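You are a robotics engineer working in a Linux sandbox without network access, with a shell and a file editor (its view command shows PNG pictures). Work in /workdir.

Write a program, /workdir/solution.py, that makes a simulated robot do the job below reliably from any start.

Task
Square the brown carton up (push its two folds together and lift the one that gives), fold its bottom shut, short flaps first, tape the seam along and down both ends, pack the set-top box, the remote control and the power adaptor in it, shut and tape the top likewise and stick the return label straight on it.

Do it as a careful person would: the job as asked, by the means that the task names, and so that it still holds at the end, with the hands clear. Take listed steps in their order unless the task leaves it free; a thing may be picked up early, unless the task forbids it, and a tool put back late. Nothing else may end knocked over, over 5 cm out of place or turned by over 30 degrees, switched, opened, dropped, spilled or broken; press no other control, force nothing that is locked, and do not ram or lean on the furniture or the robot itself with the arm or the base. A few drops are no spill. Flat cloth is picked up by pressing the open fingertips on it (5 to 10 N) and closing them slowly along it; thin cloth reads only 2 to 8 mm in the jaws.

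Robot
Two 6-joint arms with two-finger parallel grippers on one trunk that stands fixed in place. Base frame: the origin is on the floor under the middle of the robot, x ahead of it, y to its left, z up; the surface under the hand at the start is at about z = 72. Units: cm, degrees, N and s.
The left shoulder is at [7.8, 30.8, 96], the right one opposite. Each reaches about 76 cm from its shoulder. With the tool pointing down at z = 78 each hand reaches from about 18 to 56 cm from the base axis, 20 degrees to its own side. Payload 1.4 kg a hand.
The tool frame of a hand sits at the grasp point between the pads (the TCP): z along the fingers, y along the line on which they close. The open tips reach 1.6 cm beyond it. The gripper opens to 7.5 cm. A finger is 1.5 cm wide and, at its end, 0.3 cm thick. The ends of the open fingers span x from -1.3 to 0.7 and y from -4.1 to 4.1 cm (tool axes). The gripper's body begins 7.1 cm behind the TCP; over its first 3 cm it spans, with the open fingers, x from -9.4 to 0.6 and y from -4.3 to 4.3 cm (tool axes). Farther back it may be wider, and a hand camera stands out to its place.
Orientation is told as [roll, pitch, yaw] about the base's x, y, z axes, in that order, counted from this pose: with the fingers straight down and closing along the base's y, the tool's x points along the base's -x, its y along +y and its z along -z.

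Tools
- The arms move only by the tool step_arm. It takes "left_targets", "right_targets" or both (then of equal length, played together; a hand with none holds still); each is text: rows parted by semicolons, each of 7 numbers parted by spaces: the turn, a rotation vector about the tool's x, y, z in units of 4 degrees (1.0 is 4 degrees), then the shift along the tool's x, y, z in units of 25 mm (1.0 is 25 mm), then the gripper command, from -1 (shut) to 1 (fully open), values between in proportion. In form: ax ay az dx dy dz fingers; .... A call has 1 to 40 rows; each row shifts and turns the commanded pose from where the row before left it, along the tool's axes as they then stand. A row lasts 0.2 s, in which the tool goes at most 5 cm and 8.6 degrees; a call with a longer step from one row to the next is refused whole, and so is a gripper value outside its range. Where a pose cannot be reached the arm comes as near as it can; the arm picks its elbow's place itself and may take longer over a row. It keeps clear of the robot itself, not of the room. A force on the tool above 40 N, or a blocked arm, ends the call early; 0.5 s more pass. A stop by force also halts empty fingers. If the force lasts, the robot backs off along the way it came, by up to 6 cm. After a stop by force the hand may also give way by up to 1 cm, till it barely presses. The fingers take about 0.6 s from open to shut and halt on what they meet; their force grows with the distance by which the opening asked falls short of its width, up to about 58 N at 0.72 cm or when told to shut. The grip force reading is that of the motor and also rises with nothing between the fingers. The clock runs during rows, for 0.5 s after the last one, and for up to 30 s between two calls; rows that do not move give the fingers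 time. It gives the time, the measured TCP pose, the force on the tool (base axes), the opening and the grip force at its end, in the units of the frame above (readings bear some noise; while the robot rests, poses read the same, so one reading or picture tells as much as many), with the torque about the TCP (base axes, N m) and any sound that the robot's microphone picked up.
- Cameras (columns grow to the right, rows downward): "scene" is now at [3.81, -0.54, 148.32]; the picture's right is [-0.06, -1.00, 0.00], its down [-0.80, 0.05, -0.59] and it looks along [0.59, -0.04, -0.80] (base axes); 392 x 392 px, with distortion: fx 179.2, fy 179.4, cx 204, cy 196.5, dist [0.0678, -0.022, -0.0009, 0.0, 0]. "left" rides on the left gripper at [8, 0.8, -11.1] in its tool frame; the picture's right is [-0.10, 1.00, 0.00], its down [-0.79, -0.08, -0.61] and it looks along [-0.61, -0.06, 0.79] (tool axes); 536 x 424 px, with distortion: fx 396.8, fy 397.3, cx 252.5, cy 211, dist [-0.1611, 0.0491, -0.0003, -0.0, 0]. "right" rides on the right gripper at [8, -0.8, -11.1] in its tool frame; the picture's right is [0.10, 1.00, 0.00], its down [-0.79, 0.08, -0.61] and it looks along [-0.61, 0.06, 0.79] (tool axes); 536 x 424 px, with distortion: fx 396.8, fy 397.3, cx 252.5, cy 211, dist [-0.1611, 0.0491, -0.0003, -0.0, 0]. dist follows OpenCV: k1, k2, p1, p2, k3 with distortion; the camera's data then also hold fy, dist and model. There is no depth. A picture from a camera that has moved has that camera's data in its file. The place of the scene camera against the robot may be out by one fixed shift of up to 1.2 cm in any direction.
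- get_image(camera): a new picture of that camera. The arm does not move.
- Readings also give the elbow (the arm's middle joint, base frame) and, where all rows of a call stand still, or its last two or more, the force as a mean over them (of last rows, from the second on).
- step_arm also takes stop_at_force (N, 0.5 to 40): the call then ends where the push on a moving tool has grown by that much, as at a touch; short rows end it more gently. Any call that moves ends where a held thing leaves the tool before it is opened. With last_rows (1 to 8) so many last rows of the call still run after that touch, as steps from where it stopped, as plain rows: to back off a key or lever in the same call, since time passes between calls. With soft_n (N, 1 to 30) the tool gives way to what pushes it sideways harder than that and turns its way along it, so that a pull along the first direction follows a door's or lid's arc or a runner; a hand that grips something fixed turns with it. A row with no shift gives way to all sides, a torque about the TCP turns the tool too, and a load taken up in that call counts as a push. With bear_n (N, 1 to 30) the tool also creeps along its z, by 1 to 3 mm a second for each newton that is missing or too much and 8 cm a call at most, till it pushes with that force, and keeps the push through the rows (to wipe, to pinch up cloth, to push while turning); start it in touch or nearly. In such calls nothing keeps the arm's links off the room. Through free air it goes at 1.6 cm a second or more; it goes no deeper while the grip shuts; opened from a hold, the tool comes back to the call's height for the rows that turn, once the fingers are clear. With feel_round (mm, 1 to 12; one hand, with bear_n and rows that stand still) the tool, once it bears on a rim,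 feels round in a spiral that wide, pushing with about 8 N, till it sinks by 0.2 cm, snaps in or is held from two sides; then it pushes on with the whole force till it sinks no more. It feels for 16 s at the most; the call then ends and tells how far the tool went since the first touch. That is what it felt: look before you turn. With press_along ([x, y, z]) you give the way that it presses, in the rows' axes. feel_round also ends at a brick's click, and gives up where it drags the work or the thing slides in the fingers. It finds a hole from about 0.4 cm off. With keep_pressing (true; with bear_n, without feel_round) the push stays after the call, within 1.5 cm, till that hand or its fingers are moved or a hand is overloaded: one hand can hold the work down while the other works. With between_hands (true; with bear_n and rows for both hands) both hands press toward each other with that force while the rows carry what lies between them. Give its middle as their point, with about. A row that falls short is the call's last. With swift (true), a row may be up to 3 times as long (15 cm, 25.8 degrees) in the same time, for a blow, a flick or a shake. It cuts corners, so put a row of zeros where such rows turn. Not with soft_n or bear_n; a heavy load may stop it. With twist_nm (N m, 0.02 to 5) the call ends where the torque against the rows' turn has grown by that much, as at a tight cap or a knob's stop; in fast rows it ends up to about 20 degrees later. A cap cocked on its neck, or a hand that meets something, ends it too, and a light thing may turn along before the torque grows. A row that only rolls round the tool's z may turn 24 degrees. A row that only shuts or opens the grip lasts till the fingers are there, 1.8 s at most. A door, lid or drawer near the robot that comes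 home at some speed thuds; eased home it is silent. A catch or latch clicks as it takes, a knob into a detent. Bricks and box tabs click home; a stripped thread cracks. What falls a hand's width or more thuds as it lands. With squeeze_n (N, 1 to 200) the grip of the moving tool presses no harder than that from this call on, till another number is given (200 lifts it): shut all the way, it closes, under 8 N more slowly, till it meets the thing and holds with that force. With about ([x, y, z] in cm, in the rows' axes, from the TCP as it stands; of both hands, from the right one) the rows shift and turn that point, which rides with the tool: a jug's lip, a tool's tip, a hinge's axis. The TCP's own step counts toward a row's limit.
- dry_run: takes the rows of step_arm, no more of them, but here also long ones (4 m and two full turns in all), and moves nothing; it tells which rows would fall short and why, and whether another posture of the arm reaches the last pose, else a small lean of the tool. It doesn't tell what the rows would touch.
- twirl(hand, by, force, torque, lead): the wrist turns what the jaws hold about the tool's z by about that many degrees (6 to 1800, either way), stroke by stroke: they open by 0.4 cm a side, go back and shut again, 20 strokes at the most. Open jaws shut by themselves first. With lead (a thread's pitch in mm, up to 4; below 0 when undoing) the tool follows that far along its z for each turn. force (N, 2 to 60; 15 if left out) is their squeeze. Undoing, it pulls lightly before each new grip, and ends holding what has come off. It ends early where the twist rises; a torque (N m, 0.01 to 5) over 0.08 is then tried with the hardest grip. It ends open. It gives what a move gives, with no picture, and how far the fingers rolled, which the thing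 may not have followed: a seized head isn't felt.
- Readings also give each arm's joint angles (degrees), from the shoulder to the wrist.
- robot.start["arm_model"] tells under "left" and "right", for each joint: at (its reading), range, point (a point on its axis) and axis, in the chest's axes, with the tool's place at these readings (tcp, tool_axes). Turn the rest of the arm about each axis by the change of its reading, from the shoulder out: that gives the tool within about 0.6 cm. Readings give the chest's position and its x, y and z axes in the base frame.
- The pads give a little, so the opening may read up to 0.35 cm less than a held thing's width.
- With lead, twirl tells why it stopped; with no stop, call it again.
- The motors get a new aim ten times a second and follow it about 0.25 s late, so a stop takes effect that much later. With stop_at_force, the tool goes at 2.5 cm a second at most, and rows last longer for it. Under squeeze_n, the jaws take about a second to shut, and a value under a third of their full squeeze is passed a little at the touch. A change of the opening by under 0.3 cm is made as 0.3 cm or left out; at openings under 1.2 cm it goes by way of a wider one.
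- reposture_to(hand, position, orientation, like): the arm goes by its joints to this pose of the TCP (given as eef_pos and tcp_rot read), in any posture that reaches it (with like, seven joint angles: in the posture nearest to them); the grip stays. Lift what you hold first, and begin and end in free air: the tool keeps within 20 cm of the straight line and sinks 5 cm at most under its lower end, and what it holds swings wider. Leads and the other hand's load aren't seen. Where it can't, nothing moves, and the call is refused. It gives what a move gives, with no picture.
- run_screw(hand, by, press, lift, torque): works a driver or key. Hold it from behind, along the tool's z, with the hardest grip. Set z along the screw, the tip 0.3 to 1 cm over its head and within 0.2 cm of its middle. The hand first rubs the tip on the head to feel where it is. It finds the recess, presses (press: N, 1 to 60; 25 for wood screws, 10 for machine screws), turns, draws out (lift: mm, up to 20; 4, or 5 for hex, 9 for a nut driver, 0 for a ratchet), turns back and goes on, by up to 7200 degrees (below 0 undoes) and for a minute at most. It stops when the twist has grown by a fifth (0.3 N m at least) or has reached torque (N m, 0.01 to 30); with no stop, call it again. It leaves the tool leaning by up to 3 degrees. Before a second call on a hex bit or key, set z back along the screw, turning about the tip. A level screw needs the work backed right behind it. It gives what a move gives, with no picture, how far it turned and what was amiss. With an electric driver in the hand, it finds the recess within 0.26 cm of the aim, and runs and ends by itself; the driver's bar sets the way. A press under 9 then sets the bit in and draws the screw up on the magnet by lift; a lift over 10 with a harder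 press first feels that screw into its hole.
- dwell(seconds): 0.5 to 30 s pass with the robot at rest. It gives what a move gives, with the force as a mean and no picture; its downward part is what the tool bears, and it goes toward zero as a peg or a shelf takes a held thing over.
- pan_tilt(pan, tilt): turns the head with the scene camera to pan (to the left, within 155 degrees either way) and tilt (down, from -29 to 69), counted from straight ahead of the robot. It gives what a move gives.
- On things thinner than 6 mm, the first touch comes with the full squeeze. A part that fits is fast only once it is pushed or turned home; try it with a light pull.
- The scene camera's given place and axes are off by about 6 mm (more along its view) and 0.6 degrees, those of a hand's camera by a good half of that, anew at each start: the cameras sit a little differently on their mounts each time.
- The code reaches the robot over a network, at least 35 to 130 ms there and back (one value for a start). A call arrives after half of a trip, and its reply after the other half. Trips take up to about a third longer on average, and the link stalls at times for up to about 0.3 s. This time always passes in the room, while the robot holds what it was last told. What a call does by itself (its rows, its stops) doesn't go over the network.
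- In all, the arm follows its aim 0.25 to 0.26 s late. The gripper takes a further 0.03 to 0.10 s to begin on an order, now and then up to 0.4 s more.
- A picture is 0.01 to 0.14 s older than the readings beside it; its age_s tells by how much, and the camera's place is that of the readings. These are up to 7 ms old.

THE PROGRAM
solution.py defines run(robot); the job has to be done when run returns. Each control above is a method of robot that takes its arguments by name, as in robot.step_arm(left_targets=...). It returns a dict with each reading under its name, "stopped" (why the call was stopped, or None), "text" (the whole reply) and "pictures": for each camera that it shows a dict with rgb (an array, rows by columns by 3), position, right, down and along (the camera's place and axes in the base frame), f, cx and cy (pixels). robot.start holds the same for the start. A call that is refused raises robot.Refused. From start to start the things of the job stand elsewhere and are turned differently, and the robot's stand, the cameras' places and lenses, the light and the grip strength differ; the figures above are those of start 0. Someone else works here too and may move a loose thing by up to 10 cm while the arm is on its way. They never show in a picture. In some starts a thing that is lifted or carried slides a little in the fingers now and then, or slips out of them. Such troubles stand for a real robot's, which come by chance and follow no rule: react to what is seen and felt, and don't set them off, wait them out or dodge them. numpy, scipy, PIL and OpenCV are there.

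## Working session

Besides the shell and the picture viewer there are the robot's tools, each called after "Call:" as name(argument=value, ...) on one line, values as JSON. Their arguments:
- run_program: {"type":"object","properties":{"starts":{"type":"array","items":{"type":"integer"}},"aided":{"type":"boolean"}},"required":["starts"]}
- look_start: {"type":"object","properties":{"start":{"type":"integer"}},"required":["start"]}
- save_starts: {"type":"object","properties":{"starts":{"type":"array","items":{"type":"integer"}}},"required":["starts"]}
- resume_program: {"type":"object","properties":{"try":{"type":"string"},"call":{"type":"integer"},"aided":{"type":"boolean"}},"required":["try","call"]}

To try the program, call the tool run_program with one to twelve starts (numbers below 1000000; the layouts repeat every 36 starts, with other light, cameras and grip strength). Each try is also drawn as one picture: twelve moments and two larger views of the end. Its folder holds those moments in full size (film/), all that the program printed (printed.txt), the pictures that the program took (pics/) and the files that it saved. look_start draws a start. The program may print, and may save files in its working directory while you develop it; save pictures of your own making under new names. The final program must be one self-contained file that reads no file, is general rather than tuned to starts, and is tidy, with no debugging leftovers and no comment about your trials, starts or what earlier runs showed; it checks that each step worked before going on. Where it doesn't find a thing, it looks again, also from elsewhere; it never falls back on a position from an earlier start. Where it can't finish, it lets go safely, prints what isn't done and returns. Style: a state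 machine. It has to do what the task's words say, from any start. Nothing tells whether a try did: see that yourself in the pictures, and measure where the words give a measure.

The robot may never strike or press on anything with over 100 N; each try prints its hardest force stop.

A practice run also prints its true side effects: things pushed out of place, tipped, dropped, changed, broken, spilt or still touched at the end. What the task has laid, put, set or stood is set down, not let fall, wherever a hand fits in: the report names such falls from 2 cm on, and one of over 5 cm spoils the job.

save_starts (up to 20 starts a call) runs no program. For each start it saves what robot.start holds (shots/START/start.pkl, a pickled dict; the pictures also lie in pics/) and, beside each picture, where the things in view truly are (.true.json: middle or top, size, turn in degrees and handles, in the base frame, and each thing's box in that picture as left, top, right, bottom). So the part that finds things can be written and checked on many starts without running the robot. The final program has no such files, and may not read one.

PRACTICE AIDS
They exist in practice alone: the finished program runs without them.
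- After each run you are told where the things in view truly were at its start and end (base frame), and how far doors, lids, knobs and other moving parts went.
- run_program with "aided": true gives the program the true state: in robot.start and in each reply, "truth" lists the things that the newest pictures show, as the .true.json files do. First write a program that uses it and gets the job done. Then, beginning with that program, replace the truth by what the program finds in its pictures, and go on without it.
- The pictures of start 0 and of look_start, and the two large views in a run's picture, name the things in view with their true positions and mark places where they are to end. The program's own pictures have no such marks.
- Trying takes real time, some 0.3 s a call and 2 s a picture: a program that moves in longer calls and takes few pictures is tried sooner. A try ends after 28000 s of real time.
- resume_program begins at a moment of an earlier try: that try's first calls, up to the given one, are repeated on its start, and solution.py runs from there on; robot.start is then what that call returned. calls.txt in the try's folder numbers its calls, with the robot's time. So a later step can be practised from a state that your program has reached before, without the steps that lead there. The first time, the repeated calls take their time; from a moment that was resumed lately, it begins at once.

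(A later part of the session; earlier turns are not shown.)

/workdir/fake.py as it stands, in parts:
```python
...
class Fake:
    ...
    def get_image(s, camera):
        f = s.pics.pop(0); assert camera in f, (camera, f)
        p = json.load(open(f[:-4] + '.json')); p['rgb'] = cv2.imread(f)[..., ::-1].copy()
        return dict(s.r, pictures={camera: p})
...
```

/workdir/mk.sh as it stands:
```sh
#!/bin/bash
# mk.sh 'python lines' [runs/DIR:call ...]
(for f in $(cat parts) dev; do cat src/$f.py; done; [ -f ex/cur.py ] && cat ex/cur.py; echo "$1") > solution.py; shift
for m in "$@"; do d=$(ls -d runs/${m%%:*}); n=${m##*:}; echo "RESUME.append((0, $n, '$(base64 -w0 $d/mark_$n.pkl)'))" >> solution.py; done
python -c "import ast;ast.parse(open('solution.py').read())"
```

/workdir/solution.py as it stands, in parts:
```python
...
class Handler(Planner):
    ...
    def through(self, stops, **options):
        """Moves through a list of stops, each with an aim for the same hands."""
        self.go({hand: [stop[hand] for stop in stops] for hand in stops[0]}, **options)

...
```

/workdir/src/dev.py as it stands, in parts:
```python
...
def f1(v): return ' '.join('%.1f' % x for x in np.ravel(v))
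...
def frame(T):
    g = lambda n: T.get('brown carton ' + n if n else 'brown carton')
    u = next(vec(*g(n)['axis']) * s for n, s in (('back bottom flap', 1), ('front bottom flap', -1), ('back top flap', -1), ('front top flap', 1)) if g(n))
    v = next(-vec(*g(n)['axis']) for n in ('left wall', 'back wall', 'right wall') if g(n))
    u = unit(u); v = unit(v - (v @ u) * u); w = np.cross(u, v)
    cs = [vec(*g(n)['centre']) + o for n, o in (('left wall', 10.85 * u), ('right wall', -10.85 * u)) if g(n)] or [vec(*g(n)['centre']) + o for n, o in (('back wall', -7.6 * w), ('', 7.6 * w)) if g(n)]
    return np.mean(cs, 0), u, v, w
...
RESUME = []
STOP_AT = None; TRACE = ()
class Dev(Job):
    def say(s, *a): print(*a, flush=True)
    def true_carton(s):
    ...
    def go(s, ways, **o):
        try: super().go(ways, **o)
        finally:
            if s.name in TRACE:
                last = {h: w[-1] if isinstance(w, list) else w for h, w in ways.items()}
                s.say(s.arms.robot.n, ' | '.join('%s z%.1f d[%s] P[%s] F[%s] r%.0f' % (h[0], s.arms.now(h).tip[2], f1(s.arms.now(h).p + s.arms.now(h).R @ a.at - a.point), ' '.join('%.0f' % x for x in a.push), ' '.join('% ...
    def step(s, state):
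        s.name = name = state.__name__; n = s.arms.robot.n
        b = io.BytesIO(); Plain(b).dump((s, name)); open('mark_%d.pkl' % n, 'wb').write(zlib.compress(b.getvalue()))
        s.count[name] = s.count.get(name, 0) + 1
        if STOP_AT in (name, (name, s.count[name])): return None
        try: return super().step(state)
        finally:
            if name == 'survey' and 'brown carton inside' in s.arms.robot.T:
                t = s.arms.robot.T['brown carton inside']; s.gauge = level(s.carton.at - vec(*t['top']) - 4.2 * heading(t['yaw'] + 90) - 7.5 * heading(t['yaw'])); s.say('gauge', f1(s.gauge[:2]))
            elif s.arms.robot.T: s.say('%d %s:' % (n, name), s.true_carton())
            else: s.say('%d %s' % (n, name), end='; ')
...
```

Call:
run_program(starts=[14,4], aided=true)

```text
start 14: the program ran to its end; ended at 327 s after 203 calls; force stops 0; side effects: none; picture: runs/043_start14/film.png
truly, at the start (base frame, cm): brown carton middle [41.0, -13.4, 72.2], turned -88.0 degrees; set-top box middle [30.5, 11.8, 73.4], turned 117.0 degrees; brown carton inside top [36.8, -13.5, 79.8], turned -88.0 degrees; remote control middle [44.9, 20.1, 73.0], turned 17.0 degrees; power adaptor middle [47.5, 6.9, 73.5], turned 150.0 degrees; return label middle [62.3, 10.9, 79.5], turned -73.0 degrees; brown carton front bottom flap middle [32.3, -13.7, 72.2], turned to 0.0 degrees (shut 90.0, open 0.0); brown carton left bottom flap middle [32.6, -10.2, 72.8], turned to 0.0 degrees (shut 90.0, open 0.0); brown carton left wall middle [40.8, -9.9, 72.8], turned to 2.0 degrees (shut 90.0, open 0.0); brown carton back bottom flap middle [32.9, -28.7, 73.1], turned to 0.0 degrees (shut 90.0, open 0.0); brown carton back wall middle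 [41.6, -28.4, 73.1], turned to 178.0 degrees (shut 90.0, open 0.0); brown carton front top flap middle [49.6, -13.0, 72.2], turned to 0.0 degrees (shut 90.0, open 0.0); brown carton left top flap middle [49.1, -9.5, 72.8], turned to 0.0 degrees (shut 90.0, open 0.0); brown carton back top flap middle [50.2, -28.0, 73.1], turned to 0.0 degrees (shut 90.0, open 0.0); blue tape gun middle [51.7, -46.1, 74.9], turned -2.0 degrees; label feeder middle [65.4, 11.8, 75.7], turned -73.0 degrees
truly, at the end (base frame, cm): brown carton middle [47.6, -11.1, 72.2], turned -87.0 degrees; set-top box middle [30.5, 11.8, 73.4], turned 117.0 degrees; remote control middle [44.9, 20.1, 73.0], turned 17.0 degrees; power adaptor middle [47.5, 7.1, 73.5], turned 151.0 degrees; return label middle [62.3, 10.9, 79.5], turned -73.0 degrees; blue tape gun middle [33.5, -51.8, 74.9], turned 29.0 degrees; brown carton right bottom flap middle [40.1, -24.5, 79.6], turned to 0.8 degrees (shut 90.0, open 0.0); brown carton back bottom flap middle [39.2, -15.2, 87.1], turned to 0.2 degrees (shut 90.0, open 0.0); brown carton right wall middle [48.4, -24.1, 79.6], turned to 76.0 degrees (shut 90.0, open 0.0); brown carton back wall middle [47.8, -14.7, 87.1], turned to 104.0 degrees (shut 90.0, open 0.0)
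truly, parts that move: brown carton front bottom flap turns from 90 (shut) to 0 (open) degrees: 0 at the start, 0 to 0.8 on the way, 0.5 at the end; brown carton left bottom flap turns from 90 (shut) to 0 (open) degrees: 0 at the start, 0 to 0 on the way, 0 at the end; brown carton left wall turns from 90 (shut) to 0 (open) degrees: 2 at the start, 2 to 135 on the way, 76 at the end; brown carton back bottom flap turns from 90 (shut) to 0 (open) degrees: 0 at the start, 0 to 0.2 on the way, 0.2 at the end; brown carton back wall turns from 90 (shut) to 0 (open) degrees: 178 at the start, 45 to 178 on the way, 104 at the end; brown carton front top flap turns from 90 (shut) to 0 (open) degrees: 0 at the start, 0 to 0.9 on the way, 0.9 at the end; brown carton left top flap turns from 90 (shut) to 0 (open) degrees: 0 at the start, 0 to 1.9 on the way, 1.1 at the end; brown carton back top flap turns from 90 (shut) to 0 (open) degrees: 0 at the start, -1.3 to 0 on the way, -0.1 at the end
gauge -0.7 -0.2
40 park_gun: flat e[-0.0 0.1 0.1] w2
59 make_room: flat e[-0.0 0.2 0.2] w2
61 square: T0 @41,-22,94 e[0.2 0.4 -0.0 -0.5] w92/92 f-0,-0,1,-0
tumble: the carton has not turned over
80 tumble: T0 @47,-12,92 e[0.0 0.7 0.3 -0.1] w74/75 f-,1,-,0
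tumble: the carton has not turned over
98 tumble: T0 @37,-13,80 e[0.2 0.6 0.3 -0.1] w74/74 f-,1,-,0
tumble: the carton has not turned over
117 tumble: T0 @46,-11,92 e[0.1 0.7 0.5 -0.1] w69/70 f-,1,-,0
tumble: the carton has not turned over
135 tumble: T0 @38,-12,88 e[0.1 0.6 0.0 -0.4] w82/82 f-,1,-,0
tumble: the carton has not turned over
154 tumble: T0 @45,-12,94 e[-0.1 0.7 0.4 0.2] w70/71 f-,1,-,0
tumble: the carton has not turned over
170 tumble: T0 @45,-12,95 e[-0.1 0.7 0.3 -0.0] w74/75 f-,1,-,0
tumble: the carton has not turned over
185 tumble: T0 @47,-13,93 e[0.1 0.7 0.2 -0.4] w76/76 f-,1,-,0

start 4: the program ran to its end; ended at 234 s after 135 calls; force stops 0; side effects: none; picture: runs/043_start4/film.png
truly, at the start (base frame, cm): brown carton middle [49.0, -8.7, 72.2], turned -90.0 degrees; set-top box middle [35.7, 9.8, 73.4], turned -129.0 degrees; brown carton inside top [44.8, -8.7, 79.8], turned -90.0 degrees; remote control middle [52.6, 22.4, 73.0], turned 11.0 degrees; power adaptor middle [46.5, 7.4, 73.5], turned -59.0 degrees; return label middle [63.8, 12.8, 79.5], turned -90.0 degrees; brown carton front bottom flap middle [40.4, -8.7, 72.2], turned to 0.0 degrees (shut 90.0, open 0.0); brown carton left bottom flap middle [40.8, -5.2, 72.8], turned to 0.0 degrees (shut 90.0, open 0.0); brown carton back bottom flap middle [40.4, -23.7, 73.1], turned to 0.0 degrees (shut 90.0, open 0.0); brown carton left wall middle [49.0, -5.2, 72.8], turned to 2.0 degrees (shut 90.0, open 0.0); brown carton back wall middle [49.0, -23.7, 73.1], turned to 178.0 degrees (shut 90.0, open 0.0); brown carton front top flap middle [57.6, -8.7, 72.2], turned to 0.0 degrees (shut 90.0, open 0.0); brown carton left top flap middle [57.2,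 -5.2, 72.8], turned to 0.0 degrees (shut 90.0, open 0.0); brown carton back top flap middle [57.6, -23.7, 73.1], turned to 0.0 degrees (shut 90.0, open 0.0); blue tape gun middle [53.4, -46.8, 74.9], turned 10.0 degrees; label feeder middle [67.1, 12.8, 75.7], turned -90.0 degrees
truly, at the end (base frame, cm): brown carton middle [45.5, -13.7, 72.2], turned -93.0 degrees; set-top box middle [35.7, 9.8, 73.4], turned -129.0 degrees; brown carton inside top [41.3, -13.5, 79.8], turned -93.0 degrees; power adaptor middle [46.5, 7.4, 73.5], turned -59.0 degrees; return label middle [63.8, 12.8, 79.5], turned -90.0 degrees; brown carton left wall middle [45.7, -10.2, 72.8], turned to 2.0 degrees (shut 90.0, open 0.0); brown carton back wall middle [44.9, -28.6, 73.1], turned to 178.0 degrees (shut 90.0, open 0.0); brown carton left bottom flap middle [37.5, -9.8, 72.8], turned to 0.0 degrees (shut 90.0, open 0.0); brown carton back bottom flap middle [36.3, -28.3, 73.1], turned to 0.0 degrees (shut 90.0, open 0.0); brown carton front bottom flap middle [36.9, -13.3, 72.2], turned to 0.1 degrees (shut 90.0, open 0.0); brown carton back top flap middle [53.5, -29.0, 73.1], turned to 0.0 degrees (shut 90.0, open 0.0); brown carton left top flap middle [53.9, -10.5, 72.8], turned to 0.0 degrees (shut 90.0, open 0.0); brown carton front top flap middle [54.2, -14.0, 72.2], turned to 0.0 degrees (shut 90.0, open 0.0); blue tape gun middle [40.1, -52.9, 74.9], turned 12.0 degrees; label feeder middle [67.1, 12.8, 75.7], turned -90.0 degrees; carton leaflet middle [86.9, -19.2, 85.3], turned -90.0 degrees
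truly, parts that move: brown carton front bottom flap turns from 90 (shut) to 0 (open) degrees: 0 at the start, 0 to 0.1 on the way, 0.1 at the end; brown carton left bottom flap turns from 90 (shut) to 0 (open) degrees: 0 at the start, 0 to 0 on the way, 0 at the end; brown carton back bottom flap turns from 90 (shut) to 0 (open) degrees: 0 at the start, 0 to 0 on the way, 0 at the end; brown carton left wall turns from 90 (shut) to 0 (open) degrees: 2 at the start, 2 to 2 on the way, 2 at the end; brown carton back wall turns from 90 (shut) to 0 (open) degrees: 178 at the start, 178 to 178 on the way, 178 at the end; brown carton front top flap turns from 90 (shut) to 0 (open) degrees: 0 at the start, 0 to 0 on the way, 0 at the end; brown carton left top flap turns from 90 (shut) to 0 (open) degrees: 0 at the start, 0 to 0 on the way, 0 at the end; brown carton back top flap turns from 90 (shut) to 0 (open) degrees: 0 at the start, 0 to 0 on the way, 0 at the end
gauge -0.9 -0.5
40 park_gun: flat e[0.0 -0.2 -0.4] w2
60 make_room: flat e[-2.0 -1.0 3.0] w2
72 make_room: flat e[-1.5 -0.6 2.0] w2
82 make_room: flat e[-1.4 -0.5 2.0] w2
93 make_room: flat e[-1.4 -0.5 2.0] w2
102 make_room: flat e[-1.3 -0.4 3.0] w2
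114 make_room: flat e[-1.3 -0.3 3.0] w2
125 make_room: flat e[-1.2 -0.3 3.0] w2
```

```bash
cd /workdir; python - <<'E'
s=open('mk.sh').read()
s=s.replace('echo "RESUME.append((0, $n,','t=$(grep "^$n " $d/calls.txt | cut -d" " -f2); echo "RESUME.append(($t, $n,')
open('mk.sh','w').write(s)
s=open('src/dev.py').read()
s=s.replace("if STOP_AT in (name, (name, s.count[name])): return None","if any(x in (name, (name, s.count[name])) for x in (STOP_AT if isinstance(STOP_AT, list) else [STOP_AT])): return None")
s=s.replace("    def step(s, state):","""    def through(s, stops, **o):
        if s.name in SLOW:
            for x in stops: s.go(x, **{k: v for k, v in o.items() if k != 'hold'}); s.arms.robot.get_image(camera='scene'); s.say('   ', s.tilt())
        else: super().through(stops, **o)
    def tilt(s):
        try: c, u, v, w = frame(s.arms.robot.T); return 'c[%s] v[%s] %s' % (f1(c + s.gauge), f1(v), s.true_carton().split(' w')[1])
        except Exception: return '?'
    def step(s, state):""").replace("TRACE = ()","TRACE = SLOW = ()")
open('src/dev.py','w').write(s)
E
./mk.sh "STOP_AT=[('tumble',2),('make_room',2)]; TRACE=('tumble','make_room'); SLOW=('tumble',)" 043_start14:80 043_start4:72; tail -c 100 solution.py
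```

```text
ox3alG1suNqsdqw5dz/Yv2T1cfXeXKvs3S0q7dl/850f+Ae4Xm7taIwYpvCvQOvcZ7Qh5NBkN2lLIFIDQ1Qt6f4XrzA/QA=='))
```

Call:
resume_program(try="043_start14", call=80, aided=true)

```text
start 14: the program ran to its end; ended at 167 s after 31 calls; force stops 0; side effects: none; picture: runs/044_start14/film.png
truly, at the start (base frame, cm): brown carton middle [41.0, -13.4, 72.2], turned -88.0 degrees; set-top box middle [30.5, 11.8, 73.4], turned 117.0 degrees; brown carton inside top [36.8, -13.5, 79.8], turned -88.0 degrees; remote control middle [44.9, 20.1, 73.0], turned 17.0 degrees; power adaptor middle [47.5, 6.9, 73.5], turned 150.0 degrees; return label middle [62.3, 10.9, 79.5], turned -73.0 degrees; brown carton front bottom flap middle [32.3, -13.7, 72.2], turned to 0.0 degrees (shut 90.0, open 0.0); brown carton left bottom flap middle [32.6, -10.2, 72.8], turned to 0.0 degrees (shut 90.0, open 0.0); brown carton left wall middle [40.8, -9.9, 72.8], turned to 2.0 degrees (shut 90.0, open 0.0); brown carton back bottom flap middle [32.9, -28.7, 73.1], turned to 0.0 degrees (shut 90.0, open 0.0); brown carton back wall middle [41.6, -28.4, 73.1], turned to 178.0 degrees (shut 90.0, open 0.0); brown carton front top flap middle [49.6, -13.0, 72.2], turned to 0.0 degrees (shut 90.0, open 0.0); brown carton left top flap middle [49.1, -9.5, 72.8], turned to 0.0 degrees (shut 90.0, open 0.0); brown carton back top flap middle [50.2, -28.0, 73.1], turned to 0.0 degrees (shut 90.0, open 0.0); blue tape gun middle [51.7, -46.1, 74.9], turned -2.0 degrees; label feeder middle [65.4, 11.8, 75.7], turned -73.0 degrees
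truly, at the end (base frame, cm): brown carton middle [47.3, -9.8, 72.2], turned -96.0 degrees; set-top box middle [30.5, 11.8, 73.4], turned 117.0 degrees; brown carton inside top [43.1, -9.4, 79.8], turned -96.0 degrees; remote control middle [44.9, 20.1, 73.0], turned 17.0 degrees; power adaptor middle [47.5, 6.9, 73.5], turned 150.0 degrees; return label middle [62.3, 10.9, 79.5], turned -73.0 degrees; blue tape gun middle [33.5, -51.8, 74.9], turned 29.0 degrees; brown carton right bottom flap middle [37.8, -21.4, 79.7], turned to 1.1 degrees (shut 90.0, open 0.0); brown carton back bottom flap middle [38.4, -11.6, 87.3], turned to 0.1 degrees (shut 90.0, open 0.0)
truly, parts that move: brown carton front bottom flap turns from 90 (shut) to 0 (open) degrees: 0 at the start, 0 to 0.9 on the way, 0.9 at the end; brown carton left bottom flap turns from 90 (shut) to 0 (open) degrees: 0 at the start, 0 to 0 on the way, -0 at the end; brown carton left wall turns from 90 (shut) to 0 (open) degrees: 2 at the start, 2 to 135 on the way, 79.7 at the end; brown carton back bottom flap turns from 90 (shut) to 0 (open) degrees: 0 at the start, 0 to 0.1 on the way, 0.1 at the end; brown carton back wall turns from 90 (shut) to 0 (open) degrees: 178 at the start, 45 to 178 on the way, 100.3 at the end; brown carton front top flap turns from 90 (shut) to 0 (open) degrees: 0 at the start, 0 to 0.5 on the way, 0.5 at the end; brown carton left top flap turns from 90 (shut) to 0 (open) degrees: 0 at the start, 0 to 1.9 on the way, 1.2 at the end; brown carton back top flap turns from 90 (shut) to 0 (open) degrees: 0 at the start, -1.3 to 0 on the way, -0.9 at the end
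87 l z76.4 d[0.1 0.1 -0.1] P[0 -0 -0] F[4 -2 -1] r0 | r z76.3 d[0.1 -0.0 -0.2] P[-0 0 0] F[1 -2 0] r0
88 l z77.2 d[0.4 -0.5 0.7] P[1 -7 -0] F[-5 8 1] r2 | r z76.7 d[-0.6 1.2 0.2] P[-1 7 0] F[2 -8 -0] r3
89 l z83.1 d[1.0 -2.1 1.5] P[1 -7 -0] F[4 -2 -1] r6 | r z82.3 d[-1.5 2.4 0.7] P[-1 7 0] F[2 -2 -2] r7
    c[37.5 -21.0 83.9] v[1.0 -0.1 -0.0] 49/92 f-0,1,1,-0
91 l z87.2 d[0.8 -1.9 1.6] P[1 -7 -0] F[4 -3 -1] r6 | r z86.6 d[-1.3 2.3 1.0] P[-1 7 0] F[4 -4 -2] r7
    c[36.1 -18.0 85.0] v[1.0 -0.1 -0.0] 52/92 f-0,1,1,-0
93 l z88.6 d[0.7 -1.8 1.5] P[1 -7 -0] F[5 -4 -1] r5 | r z88.3 d[-1.3 2.2 1.2] P[-1 7 0] F[3 -4 -0] r7
    c[35.8 -16.3 86.0] v[1.0 -0.1 -0.1] 53/92 f-0,1,1,-0
95 l z89.3 d[0.4 -1.7 1.3] P[1 -7 -0] F[-8 4 -1] r5 | r z89.0 d[-1.2 2.3 1.0] P[-1 7 0] F[-6 1 -1] r7
    c[39.6 -15.7 86.5] v[1.0 -0.1 -0.2] 52/92 f-0,1,1,-0
97 l z89.2 d[0.2 -1.8 1.3] P[1 -7 -0] F[-9 4 -1] r5 | r z88.9 d[-1.3 2.5 1.0] P[-1 7 0] F[-6 -0 -0] r7
    c[42.3 -15.3 86.5] v[1.0 -0.1 -0.2] 51/92 f-0,1,1,-0
99 l z88.5 d[0.1 -1.9 1.3] P[1 -7 -0] F[-9 4 -1] r5 | r z88.1 d[-1.3 2.7 0.9] P[-1 7 0] F[-7 0 -2] r7
    c[45.5 -14.7 85.9] v[1.0 -0.1 -0.1] 49/92 f-0,1,1,-0
101 l z87.5 d[-0.0 0.0 0.3] P[0 -0 -0] F[-7 2 -0] r1 | r z87.2 d[-0.2 0.4 -0.1] P[-0 0 0] F[-4 1 -1] r1
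    c[46.3 -12.1 79.5] v[1.0 -0.1 0.0] 73/92 f-0,1,1,0
103 l z87.6 d[-0.0 -0.2 0.4] P[0 -0 -0] F[6 -3 0] r1 | r z87.2 d[0.0 -0.0 -0.0] P[-0 0 0] F[-6 4 -0] r0
    c[46.4 -11.3 79.8] v[1.0 -0.1 0.0] 80/92 f-0,1,1,0
105 l z92.3 d[-0.1 0.0 0.0] P[0 -0 -0] F[-2 0 -2] r1 | r z92.2 d[-0.0 -0.1 -0.0] P[-0 0 0] F[-2 0 -2] r0
    c[46.4 -11.3 79.8] v[1.0 -0.1 0.0] 80/92 f-0,1,1,0
tumble: the carton has not turned over
80 tumble: T0 @47,-11,81 e[0.2 0.6 0.1 -3.3] w-819/84 f-,1,-,0
```

Call:
resume_program(try="043_start4", call=72, aided=true)

```text
start 4: the program ran to its end; ended at 132 s after 12 calls; force stops 0; side effects: none; picture: runs/045_start4/film.png
truly, at the start (base frame, cm): brown carton middle [49.0, -8.7, 72.2], turned -90.0 degrees; set-top box middle [35.7, 9.8, 73.4], turned -129.0 degrees; brown carton inside top [44.8, -8.7, 79.8], turned -90.0 degrees; remote control middle [52.6, 22.4, 73.0], turned 11.0 degrees; power adaptor middle [46.5, 7.4, 73.5], turned -59.0 degrees; return label middle [63.8, 12.8, 79.5], turned -90.0 degrees; brown carton front bottom flap middle [40.4, -8.7, 72.2], turned to 0.0 degrees (shut 90.0, open 0.0); brown carton left bottom flap middle [40.8, -5.2, 72.8], turned to 0.0 degrees (shut 90.0, open 0.0); brown carton back bottom flap middle [40.4, -23.7, 73.1], turned to 0.0 degrees (shut 90.0, open 0.0); brown carton left wall middle [49.0, -5.2, 72.8], turned to 2.0 degrees (shut 90.0, open 0.0); brown carton back wall middle [49.0, -23.7, 73.1], turned to 178.0 degrees (shut 90.0, open 0.0); brown carton front top flap middle [57.6, -8.7, 72.2], turned to 0.0 degrees (shut 90.0, open 0.0); brown carton left top flap middle [57.2, -5.2, 72.8], turned to 0.0 degrees (shut 90.0, open 0.0);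 brown carton back top flap middle [57.6, -23.7, 73.1], turned to 0.0 degrees (shut 90.0, open 0.0); blue tape gun middle [53.4, -46.8, 74.9], turned 10.0 degrees; label feeder middle [67.1, 12.8, 75.7], turned -90.0 degrees
truly, at the end (base frame, cm): brown carton middle [45.9, -13.4, 72.2], turned -92.0 degrees; set-top box middle [35.7, 9.8, 73.4], turned -129.0 degrees; brown carton inside top [41.7, -13.2, 79.8], turned -92.0 degrees; power adaptor middle [46.5, 7.4, 73.5], turned -59.0 degrees; return label middle [63.8, 12.8, 79.5], turned -90.0 degrees; brown carton left wall middle [46.0, -9.9, 72.8], turned to 2.0 degrees (shut 90.0, open 0.0); brown carton back wall middle [45.2, -28.3, 73.1], turned to 178.0 degrees (shut 90.0, open 0.0); brown carton left bottom flap middle [37.8, -9.5, 72.8], turned to 0.0 degrees (shut 90.0, open 0.0); brown carton back bottom flap middle [36.6, -28.0, 73.1], turned to 0.0 degrees (shut 90.0, open 0.0); brown carton front bottom flap middle [37.2, -13.0, 72.2], turned to 0.1 degrees (shut 90.0, open 0.0); brown carton back top flap middle [53.9, -28.7, 73.1], turned to 0.0 degrees (shut 90.0, open 0.0); brown carton left top flap middle [54.3, -10.2, 72.8], turned to 0.0 degrees (shut 90.0, open 0.0); brown carton front top flap middle [54.5, -13.7, 72.2], turned to 0.0 degrees (shut 90.0, open 0.0); blue tape gun middle [40.1, -52.9, 74.9], turned 12.0 degrees; label feeder middle [67.1, 12.8, 75.7], turned -90.0 degrees; carton leaflet middle [86.9, -19.2, 85.3], turned -90.0 degrees
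truly, parts that move: brown carton front bottom flap turns from 90 (shut) to 0 (open) degrees: 0 at the start, 0 to 0.1 on the way, 0.1 at the end; brown carton left bottom flap turns from 90 (shut) to 0 (open) degrees: 0 at the start, 0 to 0 on the way, 0 at the end; brown carton back bottom flap turns from 90 (shut) to 0 (open) degrees: 0 at the start, 0 to 0 on the way, 0 at the end; brown carton left wall turns from 90 (shut) to 0 (open) degrees: 2 at the start, 2 to 2 on the way, 2 at the end; brown carton back wall turns from 90 (shut) to 0 (open) degrees: 178 at the start, 178 to 178 on the way, 178 at the end; brown carton front top flap turns from 90 (shut) to 0 (open) degrees: 0 at the start, 0 to 0 on the way, 0 at the end; brown carton left top flap turns from 90 (shut) to 0 (open) degrees: 0 at the start, 0 to 0 on the way, 0 at the end; brown carton back top flap turns from 90 (shut) to 0 (open) degrees: 0 at the start, 0 to 0 on the way, 0 at the end
82 l z73.0 d[-0.7 0.7 -0.6] P[-0 -0 -6] F[-0 -1 6] r2 | r z73.4 d[-0.5 0.2 -0.0] P[-0 -0 -6] F[0 -0 10] r1
83 l z73.1 d[1.2 1.2 -0.5] P[-0 -0 -6] F[7 -2 4] r3 | r z73.5 d[0.8 0.6 0.1] P[-0 -0 -6] F[4 1 6] r2
84 l z78.3 d[0.3 0.3 -0.3] P[-0 -0 -0] F[-4 5 -2] r1 | r z78.2 d[-0.1 0.2 -0.2] P[-0 -0 -0] F[-0 0 -4] r1
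72 make_room: flat e[-1.7 -0.7 2.0] w2
```

```bash
cd /workdir; grep -n "tipup\|tumble\|lead(" ex/*.py | grep -v "^ex/lib" | cut -c1-220; grep -l tipup runs/0[12]*/solution.py | head -20; cat ex/e3.py ex/e4.py | cut -c1-260 | head -40
```

```text
ex/e7.py:5:    tipup(d, 3.3, 8, 12.4, 0, vec(-18, 7, 0)); d.mark('stood')
ex/t4.py:8:    tumble(d, 4.5, 9, 7.6, 12.4, (46, -15), 92); d.mark('lying')
ex/t4.py:9:    tumble(d, 3.5, 4.2, 5.2, 7.6, (44, -15), 92); d.mark('upright')
ex/t5.py:3:    tumble(d, 3.0, 4.5, 5.2, 7.6, (44, -15), 92, 7); d.mark('upright')
runs/021_start14/solution.py
runs/022_start14/solution.py
runs/023_start14/solution.py
runs/024_start14/solution.py
runs/025_start14/solution.py
runs/026_start14/solution.py
runs/027_start14/solution.py
runs/028_start14/solution.py
runs/029_start14/solution.py
def lw(d):
    T = d.T(); t = T['brown carton left wall']['now'] if 'brown carton left wall' in T else 180 - T['brown carton back wall']['now']
    return t, T['brown carton']['tilt'] if 'brown carton' in T else -1
def run(robot):
    d = Dev(robot)
    for tl, tr, dn in ((48, 0, 3), (48, 12, 3), (40, 0, 3), (30, 0, 3), (56, 0, 3), (48, 0, 8), (48, -6, 0), (20, 0, 3)):
        T = d.T('scene'); c = vec(*T['brown carton left wall']['centre']); yaw = T['brown carton inside']['yaw']; u = turn(Z, yaw) @ X
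        c = c + 3.5 * u; c[2] = 72.0
        RL = turn(Z, yaw + 90) @ turn(X, -tl) @ DOWN; RR = turn(Z, yaw + 90) @ turn(X, tr) @ DOWN
        up = [tip_at(c - 12.3 * u + 4 * Z, RL, 0), tip_at(c + 28 * u + 4 * Z, RR, 0)]
        d.move(*up)
        d.move(up[0].but(-4 * Z, push=-2 * Z), up[1].but(-4 * Z, push=-1 * Z), speed=1)
        zl = d.now('left').tip[2] - 72; o = ''
        for F in (3, 7, 10, 13, 16, 20):
            d.move(tip_at(c - 11.3 * u + zl * Z, RL, push=F * u - dn * Z), tip_at(c + 26.3 * u + (0 if F < 5 else 2.5) * Z, RR, push=-F * u), speed=0.7, hold=1)
            f = lambda h: f1(np.r_[(d.now(h).tip - c) @ u, d.now(h).tip[2], to_rpy(d.now(h).R)[0], d.force(h) @ u, d.force(h)[2]])
            if lw(d)[0] > 5 or d.reply['stopped']: break
        print((tl, tr, dn), 'z0 %.1f' % zl, F, 'L', f('left'), '| R', f('right'), lw(d))
        d.view('left'); d.view('right')
        d.move([d.aim['left'].but(push=(0, 0, 0)), up[0].but(-3 * Z), up[0]], [d.aim['right'].but(-2 * Z, push=(0, 0, 0)), up[1].but(-3.5 * Z), up[1]], speed=1)
    d.carton()
def lw(d):
    T = d.T(); t = T['brown carton left wall']['now'] if 'brown carton left wall' in T else 180 - T['brown carton back wall']['now']
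    return t, T['brown carton']['tilt'] if 'brown carton' in T else -1
def run(robot):
    d = Dev(robot)
    d.swing(Aim((30, 35, 97), DOWN), Aim((30, -35, 97), DOWN))
    for tl, tr, lift in ((30, -12, 1.5), (22, -12, 1.5), (38, -12, 1.5), (30, -20, 1.5), (30, -4, 1.0), (30, -12, 0.5)):
        T = d.T('scene'); c = vec(*T['brown carton left wall']['centre']); yaw = T['brown carton inside']['yaw']; u = turn(Z, yaw) @ X; v = np.cross(Z, u)
        c = c + 3.5 * u; c[2] = 72.0
        RL = turn(Z, yaw + 90) @ turn(X, -tl) @ DOWN; RR = turn(Z, yaw + 90) @ turn(X, tr) @ DOWN
        up = [tip_at(c - 12.6 * u + 4 * Z, RL, 0), tip_at(c + 28.5 * u + 4 * Z, RR, 0)]
        d.move([up[0].but(3 * Z), up[0]], [up[1].but(3 * Z), up[1]])
        d.move(up[0].but(-4 * Z, push=-2 * Z), up[1].but(-4 * Z, push=-1 * Z), speed=1)
        zl = d.now('left').tip[2] - 72; zr = d.now('right').tip[2] - 72
        f = lambda h: f1(np.r_[(d.now(h).tip - c) @ u, d.now(h).tip[2], to_rpy(d.now(h).R)[0], d.force(h) @ u, d.force(h)[2]])
        for F in (2, 4, 6, 8, 10, 12, 14, 16, 18, 20, 22):
            d.move(tip_at(c - 11.5 * u + zl * Z, RL, push=F * u - 3 * Z), tip_at(c + 26.5 * u + (zr if F < 5 else zr + lift) * Z, RR, push=-F * u), speed=0.7, hold=1)
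            if lw(d)[0] > 3 or d.reply['stopped']: break
        print((tl, tr, lift), f1([zl, zr]), F, 'L', f('left'), '| R', f('right'), lw(d))
```

```bash
cd /workdir; ls; wc -l src/*.py; cat mk.sh; cat src/core.py src/body.py
```

```text
cal.py
cal2.py
cal3.py
cal4.py
clr.py
crop.py
ex
fake.py
g1.py
id.py
kfit.py
kin0.py
last.sh
lay.py
lay2.py
layouts.pkl
mk.sh
mont.py
off.py
old
parts
pics
r1.py
r2.py
runs
s1.py
s2.py
s3.py
shots
solution.py
src
start0
summ.py
t_dry.py
t_find.py
t_ik.py
t_plan.py
tab.py
tipcrop.py
v
  150 src/arms.py
  107 src/bench.py
  122 src/body.py
  206 src/cam.py
  230 src/core.py
   90 src/dev.py
  117 src/eyes.py
  237 src/job.py
  182 src/moves.py
  145 src/plans.py
  280 src/things.py
  140 src/ways.py
 2006 total
#!/bin/bash
# mk.sh 'python lines' [runs/DIR:call ...]
(for f in $(cat parts) dev; do cat src/$f.py; done; [ -f ex/cur.py ] && cat ex/cur.py; echo "$1") > solution.py; shift
for m in "$@"; do d=$(ls -d runs/${m%%:*}); n=${m##*:}; t=$(grep "^$n " $d/calls.txt | cut -d" " -f2); echo "RESUME.append(($t, $n, '$(base64 -w0 $d/mark_$n.pkl)'))" >> solution.py; done
python -c "import ast;ast.parse(open('solution.py').read())"
"""Erects, fills, tapes and labels a carton with two soft arms. Units: cm, degrees, N."""
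import copy
import itertools
import math

import cv2
import numpy as np
from scipy.optimize import least_squares
from scipy.sparse.csgraph import dijkstra
from scipy.spatial.distance import cdist
from scipy.spatial.transform import Rotation

# ---------------------------------------------------------------- geometry

X, Y, Z = np.eye(3)
DOWN = np.diag([-1.0, 1.0, -1.0])
TABLE = 72.0


class Trouble(Exception):
    """A step did not come out as it should."""


def vec(*values):
    return np.array(values, float)


def norm(v):
    return math.sqrt(np.dot(v, v))


def unit(v):
    return np.asarray(v, float) / (norm(v) + 1e-12)


def level(v, z=0.0):
    return vec(v[0], v[1], z)


def wrap(angle, period=360.0):
    return (angle + period / 2) % period - period / 2


def heading(angle):
    return vec(math.cos(math.radians(angle)), math.sin(math.radians(angle)), 0)


def bearing(v):
    return math.degrees(math.atan2(v[1], v[0]))


def from_rotvec(v):
    return cv2.Rodrigues(np.radians(v))[0]


def rotvec(R):
    return np.degrees(Rotation.from_matrix(R).as_rotvec())


def turn(axis, angle):
    return from_rotvec(unit(axis) * angle)


def axes(z, x):
    """Tool frame with the fingers along z and the camera's side towards x."""
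    z = unit(z)
    x = unit(np.asarray(x, float) - np.dot(x, z) * z)
    return np.column_stack([x, np.cross(z, x), z])


def leaning(out, angle, side=X, side_angle=0.0):
    """The way of fingers that point down, with the wrist leant towards out and towards side."""
    return unit(-Z - math.tan(math.radians(angle)) * out - math.tan(math.radians(side_angle)) * side)


def best_of(options, scores, enough=np.inf):
    """The option whose worst score is highest, and that score; scores(option) yields them one by one."""
    best, top = None, -np.inf
    for option in options:
        worst = np.inf
        for score in scores(option):
            worst = min(worst, score)
            if worst <= top:
                break
        if worst > top:
            best, top = option, worst
            if top >= enough:
                break
    return best, top


class Block:
    """A box in the room: its middle, axes and size."""

    CORNERS = np.array(list(itertools.product((-0.5, 0.5), repeat=3)))
    FACES = [(0, 1, 3, 2), (4, 5, 7, 6), (0, 1, 5, 4), (2, 3, 7, 6), (0, 2, 6, 4), (1, 3, 7, 5)]

    def __init__(self, centre, size, R=np.eye(3)):
        self.centre, self.size, self.R = np.asarray(centre, float), np.asarray(size, float), R

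    @classmethod
    def between(cls, low, high):
        return cls(np.add(low, high) / 2, np.subtract(high, low))

    @property
    def yaw(self):
        return bearing(self.R[:, 0])

    def placed(self, origin, R):
        return Block(origin + R @ self.centre, self.size, R @ self.R)

    def faces(self):
        return (self.centre + (self.CORNERS * self.size) @ self.R.T)[self.FACES, :]

    def balls(self, step=2.0):
        """Points on the faces, as balls of no radius."""
        grid = np.array(list(itertools.product(*[np.linspace(-0.5, 0.5, max(2, round(s / step) + 1)) for s in self.size])))
        points = self.centre + (grid[np.abs(grid).max(1) > 0.499] * self.size) @ self.R.T
        return np.c_[points, np.zeros(len(points))]

    def gaps(self, balls):
        """How far each ball (x, y, z, radius) lies outside."""
        d = np.abs((balls[:, :3] - self.centre) @ self.R) - self.size / 2
        return np.sqrt((np.maximum(d, 0) ** 2).sum(1)) + np.minimum(d.max(1), 0) - balls[:, 3]


def placed(balls, origin, R):
    return np.c_[origin + balls[:, :3] @ R.T, balls[:, 3]]


def clearance(balls, blocks):
    return min((float(block.gaps(balls).min()) for block in blocks), default=99.0)


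def apart(a, b):
    return float((cdist(a[:, :3], b[:, :3]) - a[:, 3:] - b[:, 3]).min())


# ---------------------------------------------------------------- the arms' build

SIDE = {"left": 1.0, "right": -1.0}
OTHER = {"left": "right", "right": "left"}
LIMITS = np.array([[-148, 173], [-88, 118], [2, 175], [-88, 88], [2, 178], [-118, 118]], float)
SHOULDER = vec(6, -30, 96)
MIRROR = np.diag([1.0, -1.0, 1.0])
TOOL_ZERO = np.array([[1.0, 0, 0], [0, 0, 1], [0, -1, 0]])
UPPER_ARM, FOREARM, WRIST = 26.4, math.hypot(6.0, 24.5), 7.4
FOREARM_BEND = math.degrees(math.atan2(6.0, 24.5))
TIP = vec(-0.3, 0, 1.6)


def shoulder(hand):
    return SHOULDER * (1, -SIDE[hand], 1)


def solve_arm(hand, p, R):
    """The six joint angles of a pose and their least margin to a limit in degrees (below 0: out of reach)."""
    if hand == "left":
        p, R = MIRROR @ p, MIRROR @ R @ MIRROR
    w = p - 16.63 * R[:, 2] - 4.4 * R[:, 0] - SHOULDER
    swing = math.atan2(w[1], w[0])
    c, s = math.cos(swing), math.sin(swing)
    M = np.array([[c, s, 0], [-s, c, 0], [0, 0, 1]]) @ R @ TOOL_ZERO.T
    pitch = math.atan2(M[0, 1], M[2, 1])
    r, h = math.hypot(w[0], w[1]) - 2.0 - WRIST * math.sin(pitch), w[2] - WRIST * math.cos(pitch)
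    d = math.hypot(r, h)
    bend = math.acos(max(-1.0, min(1.0, (d * d - UPPER_ARM ** 2 - FOREARM ** 2) / (2 * UPPER_ARM * FOREARM))))
    lift = math.degrees(math.atan2(r, h) - math.atan2(FOREARM * math.sin(bend), UPPER_ARM + FOREARM * math.cos(bend)))
    elbow = math.degrees(bend) + FOREARM_BEND
    q = vec(math.degrees(swing), lift, elbow, wrap(math.degrees(pitch) - lift - elbow),
            math.degrees(math.acos(max(-1.0, min(1.0, M[1, 1])))), math.degrees(math.atan2(M[1, 0], -M[1, 2])))
    return q, float(min((q - LIMITS[:, 0]).min(), (LIMITS[:, 1] - q).min(), 6.0 * (UPPER_ARM + FOREARM - d)))


def arm_joints(hand, q):
    """Where the shoulder, the elbow, its outer corner and the two wrist joints lie."""
    swing, a, b, c = np.radians((q[0], q[1], q[1] + q[2], q[1] + q[2] + q[3]))
    r, h = np.cumsum([(2.0, 0.0), (UPPER_ARM * math.sin(a), UPPER_ARM * math.cos(a)), (-6 * math.cos(b), 6 * math.sin(b)),
                      (24.5 * math.sin(b), 24.5 * math.cos(b)), (WRIST * math.sin(c), WRIST * math.cos(c))], 0).T
    return shoulder(hand) + np.c_[r * math.cos(swing), -SIDE[hand] * r * math.sin(swing), h]


def arm_pose(hand, q):
    """Pose of the TCP at these joint angles."""
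    R = turn(Z, q[0]) @ turn(Y, q[1] + q[2] + q[3]) @ turn(X, q[4]) @ turn(Y, q[5]) @ TOOL_ZERO
    if hand == "left":
        R = MIRROR @ R @ MIRROR
    return arm_joints(hand, q)[-1] + 16.63 * R[:, 2] + 4.4 * R[:, 0], R


def jacobian(hand, q):
    """Shift (cm) and turn (degrees) of the TCP for each degree of each joint."""
    p, R = arm_pose(hand, q)
    moved = [arm_pose(hand, q + 0.01 * e) for e in np.eye(6)]
    return np.array([np.r_[p2 - p, rotvec(R2 @ R.T)] for p2, R2 in moved]).T / 0.01


class Aim:
    """A pose for the TCP, the opening of the jaws, and the push to give at a point of the tool."""

    def __init__(self, p, R, gap=None, push=(0, 0, 0), at=TIP):
        self.p, self.R, self.gap = np.asarray(p, float), R, gap
        self.push, self.at = np.asarray(push, float), np.asarray(at, float)

    @property
    def tip(self):
        return self.p + self.R @ TIP

    @property
    def point(self):
        return self.p + self.R @ self.at

    def but(self, shift=(0, 0, 0), gap=None, push=None):
        return Aim(self.p + shift, self.R, self.gap if gap is None else gap, self.push if push is None else push, self.at)

    def slack(self, shift=(0, 0, 0), gap=None):
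        return self.but(shift, gap, (0, 0, 0))

    def towards(self, other, share):
        R = self.R @ from_rotvec(share * rotvec(self.R.T @ other.R))
        p = (1 - share) * (self.p + self.R @ other.at) + share * other.point - R @ other.at
        return Aim(p, R, other.gap, (1 - share) * self.push + share * other.push, other.at)


def tip_at(point, R, gap=0.0, push=(0, 0, 0)):
    return Aim(np.asarray(point, float) - R @ TIP, R, gap, push)


def margin(hand, aim):
    return solve_arm(hand, aim.p, aim.R)[1]


# ---------------------------------------------------------------- room for the arms

def finger_balls():
    depth = np.arange(0, 7.4, 1.2)
    back, thick = np.interp(depth, (0, 5.5, 7.3), (-1.2, -4.5, -9)), np.interp(depth, (0, 2, 7), (0.3, 0.7, 3))
    return np.array([(x, y, 1.6 - d, 0) for d, b, t in zip(depth, back, thick)
                     for x in np.linspace(b, 0.7, round((0.7 - b) / 2) + 1) for y in (0, t)])


FINGER = finger_balls()
PALM = Block.between((-9.4, -5, -10), (0.6, 5, -7.1)).balls(3.0)
HAND_BODY = np.r_[PALM, Block.between((6.7, -2, -12.6), (9.5, 2, -9.8)).balls(3.0),
                  np.linspace((-4.4, 0, -13, 3.8), (-4.4, 0, -17, 3.8), 2), np.linspace((0, 0, -16, 0.5), (6, 0, -12.5, 0.5), 4)]
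LINK_RADIUS = 4.2
LEVERS = np.radians((55, 55, 42, 24, 20, 12))
STAND = Block.between((-30, -50, 0), (16.5, 50, 85.5))
TRUNK = [Block((0, y, 96), (27, 17, 30)) for y in (-30, 30)] + [Block((0, 0, 120), (12, 14, 80))]
TABLE_TOP = Block.between((-200, -200, 0), (200, 200, TABLE))
NOTHING = np.zeros((0, 4))


def hand_balls(aim, skip=0.0, held=NOTHING):
    """Outline of a hand and of what it holds, without the last centimetres of its fingers."""
    finger = FINGER[FINGER[:, 2] <= 1.6 - skip] + (0, (aim.gap or 0.0) / 2, 0, 0)
    return placed(np.r_[finger, finger * (1, -1, 1, 1), HAND_BODY, held], aim.p, aim.R)


def link_balls(hand, q):
    joints = arm_joints(hand, q)
    points = np.r_[np.linspace(joints[0], joints[1], 5)[2:], np.linspace(joints[2], joints[3], 6), joints[4:]]
    return np.c_[points, np.full(len(points), LINK_RADIUS)]


def arm_balls(hand, aim, held=NOTHING):
    return np.r_[hand_balls(aim, held=held), link_balls(hand, solve_arm(hand, aim.p, aim.R)[0])]


def room(hand, aim, blocks, touched=(), held=NOTHING, other=None):
    """What a pose has to spare: from the joints' limits, from things, from the other arm and, beyond the
    fingertips, from what they touch."""
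    q, reach = solve_arm(hand, aim.p, aim.R)
    spare = min(reach / 5 - 0.4, 2.5)
    if spare < -0.4:
        return spare - 3
    own, links = hand_balls(aim, held=held), link_balls(hand, q)
    spare = min(spare, clearance(own, TRUNK), clearance(np.r_[own, links], [STAND, *blocks]) - 0.3)
    if spare > -1 and len(touched):
        balls = np.r_[hand_balls(aim, 2.0), links]
        scale = 8 / np.minimum(np.abs((balls[:, :3] - aim.tip) @ aim.R[:, 2]) + (balls[:, 3] > 0) * 8 + 0.1, 8)
        spare = min(spare, *((block.gaps(balls) * scale).min() for block in touched))
    if spare > -1 and other is not None:
        spare = min(spare, apart(np.r_[own, links], other) - 1.5)
    return float(spare)


def postures(hand, point, tilts=range(0, 76, 8), rolls=(0, 45, -45, 90, -90)):
    """Tool frames for a hand at a point: every lean of the fingers, with a few rolls about them."""
    back = unit(level(shoulder(hand) - point))
    upright = axes(-Z, back)
    for tilt in tilts:
        for way in np.arange(0, 360, max(12, 500 / (tilt + 1))):
            leaning = turn(turn(Z, way) @ np.cross(Z, back), tilt) @ upright
            for roll in rolls:
                yield leaning @ turn(Z, roll)


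def rest_aim(hand):
    """Beside the table, out of the head camera's sight."""
    return Aim(*arm_pose(hand, vec(-48, 8, 98, 72, 90, 0)))


def find_way(hand, start, goal, spare):
    """Joint angles to swing through from one aim to another; spare(aim) tells the room at a pose."""
    ends = [solve_arm(hand, aim.p, aim.R)[0] for aim in (start, goal)]
    tight = [spare(start), spare(goal)]

    def free(q):
        aim = Aim(*arm_pose(hand, q), start.gap)
        need = min(1.8, *(s - 0.3 + 0.06 * np.abs(q - end) @ LEVERS for s, end in zip(tight, ends)))
        return spare(aim) >= need

    def passable(a, b):
        count = math.ceil(np.abs(a - b) @ LEVERS / 3.5) + 1
        return all(free(a + (b - a) * k / count) for k in sorted(range(1, count), key=lambda k: -(k & -k)))

    if passable(*ends):
        return ends[1:]
    rest = rest_aim(hand)
    seeds = ends + [solve_arm(hand, rest.p, rest.R)[0]]
    for aim, away in itertools.product((start, goal), (5, 11)):
        seeds += [solve_arm(hand, aim.p + away * way, aim.R)[0] for way in (Z, -aim.R[:, 2], unit(Z - aim.R[:, 2]))]
    nodes, known, rng = ends + [q for q in seeds[2:] if free(q)], {}, np.random.default_rng(0)
    for spread in (8, 14, 22, 30):
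        guesses = rng.dirichlet(np.full(len(seeds), 0.15), 45) @ seeds + rng.normal(0, spread, (45, 6)) - (0, spread, 0, 0, 0, 0)
        nodes += [q for q in guesses if free(q)]
        cost = cdist(nodes * LEVERS, nodes * LEVERS) + 6
        for (i, j), good in known.items():
            cost[i, j] = cost[j, i] = cost[i, j] * good
        for _ in range(70):
            before, path = dijkstra(cost, indices=0, return_predecessors=True)[1], [1]
            while path[0] > 0:
                path.insert(0, before[path[0]])
            if path[0] < 0:
                break
            for i, j in zip(path, path[1:]):
                if (i, j) not in known:
                    known[i, j] = passable(nodes[i], nodes[j])
                if not known[i, j]:
                    cost[i, j] = cost[j, i] = 0
                    break
            else:
                return [nodes[i] for i in path[1:]]
    raise Trouble(f"no free way for the {hand} arm")


def arm_parts(hand, aim):
    """The fingers, the palm, the rest of the hand and the links, each a group of balls with a convex outline."""
    balls, n = hand_balls(aim), len(FINGER)
    links = np.r_[[(*shoulder(hand), 5.0)], link_balls(hand, solve_arm(hand, aim.p, aim.R)[0])]
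    return np.split(balls, (n, 2 * n, 2 * n + len(PALM))) + [links[k:k + 2] for k in range(len(links) - 1)]
```

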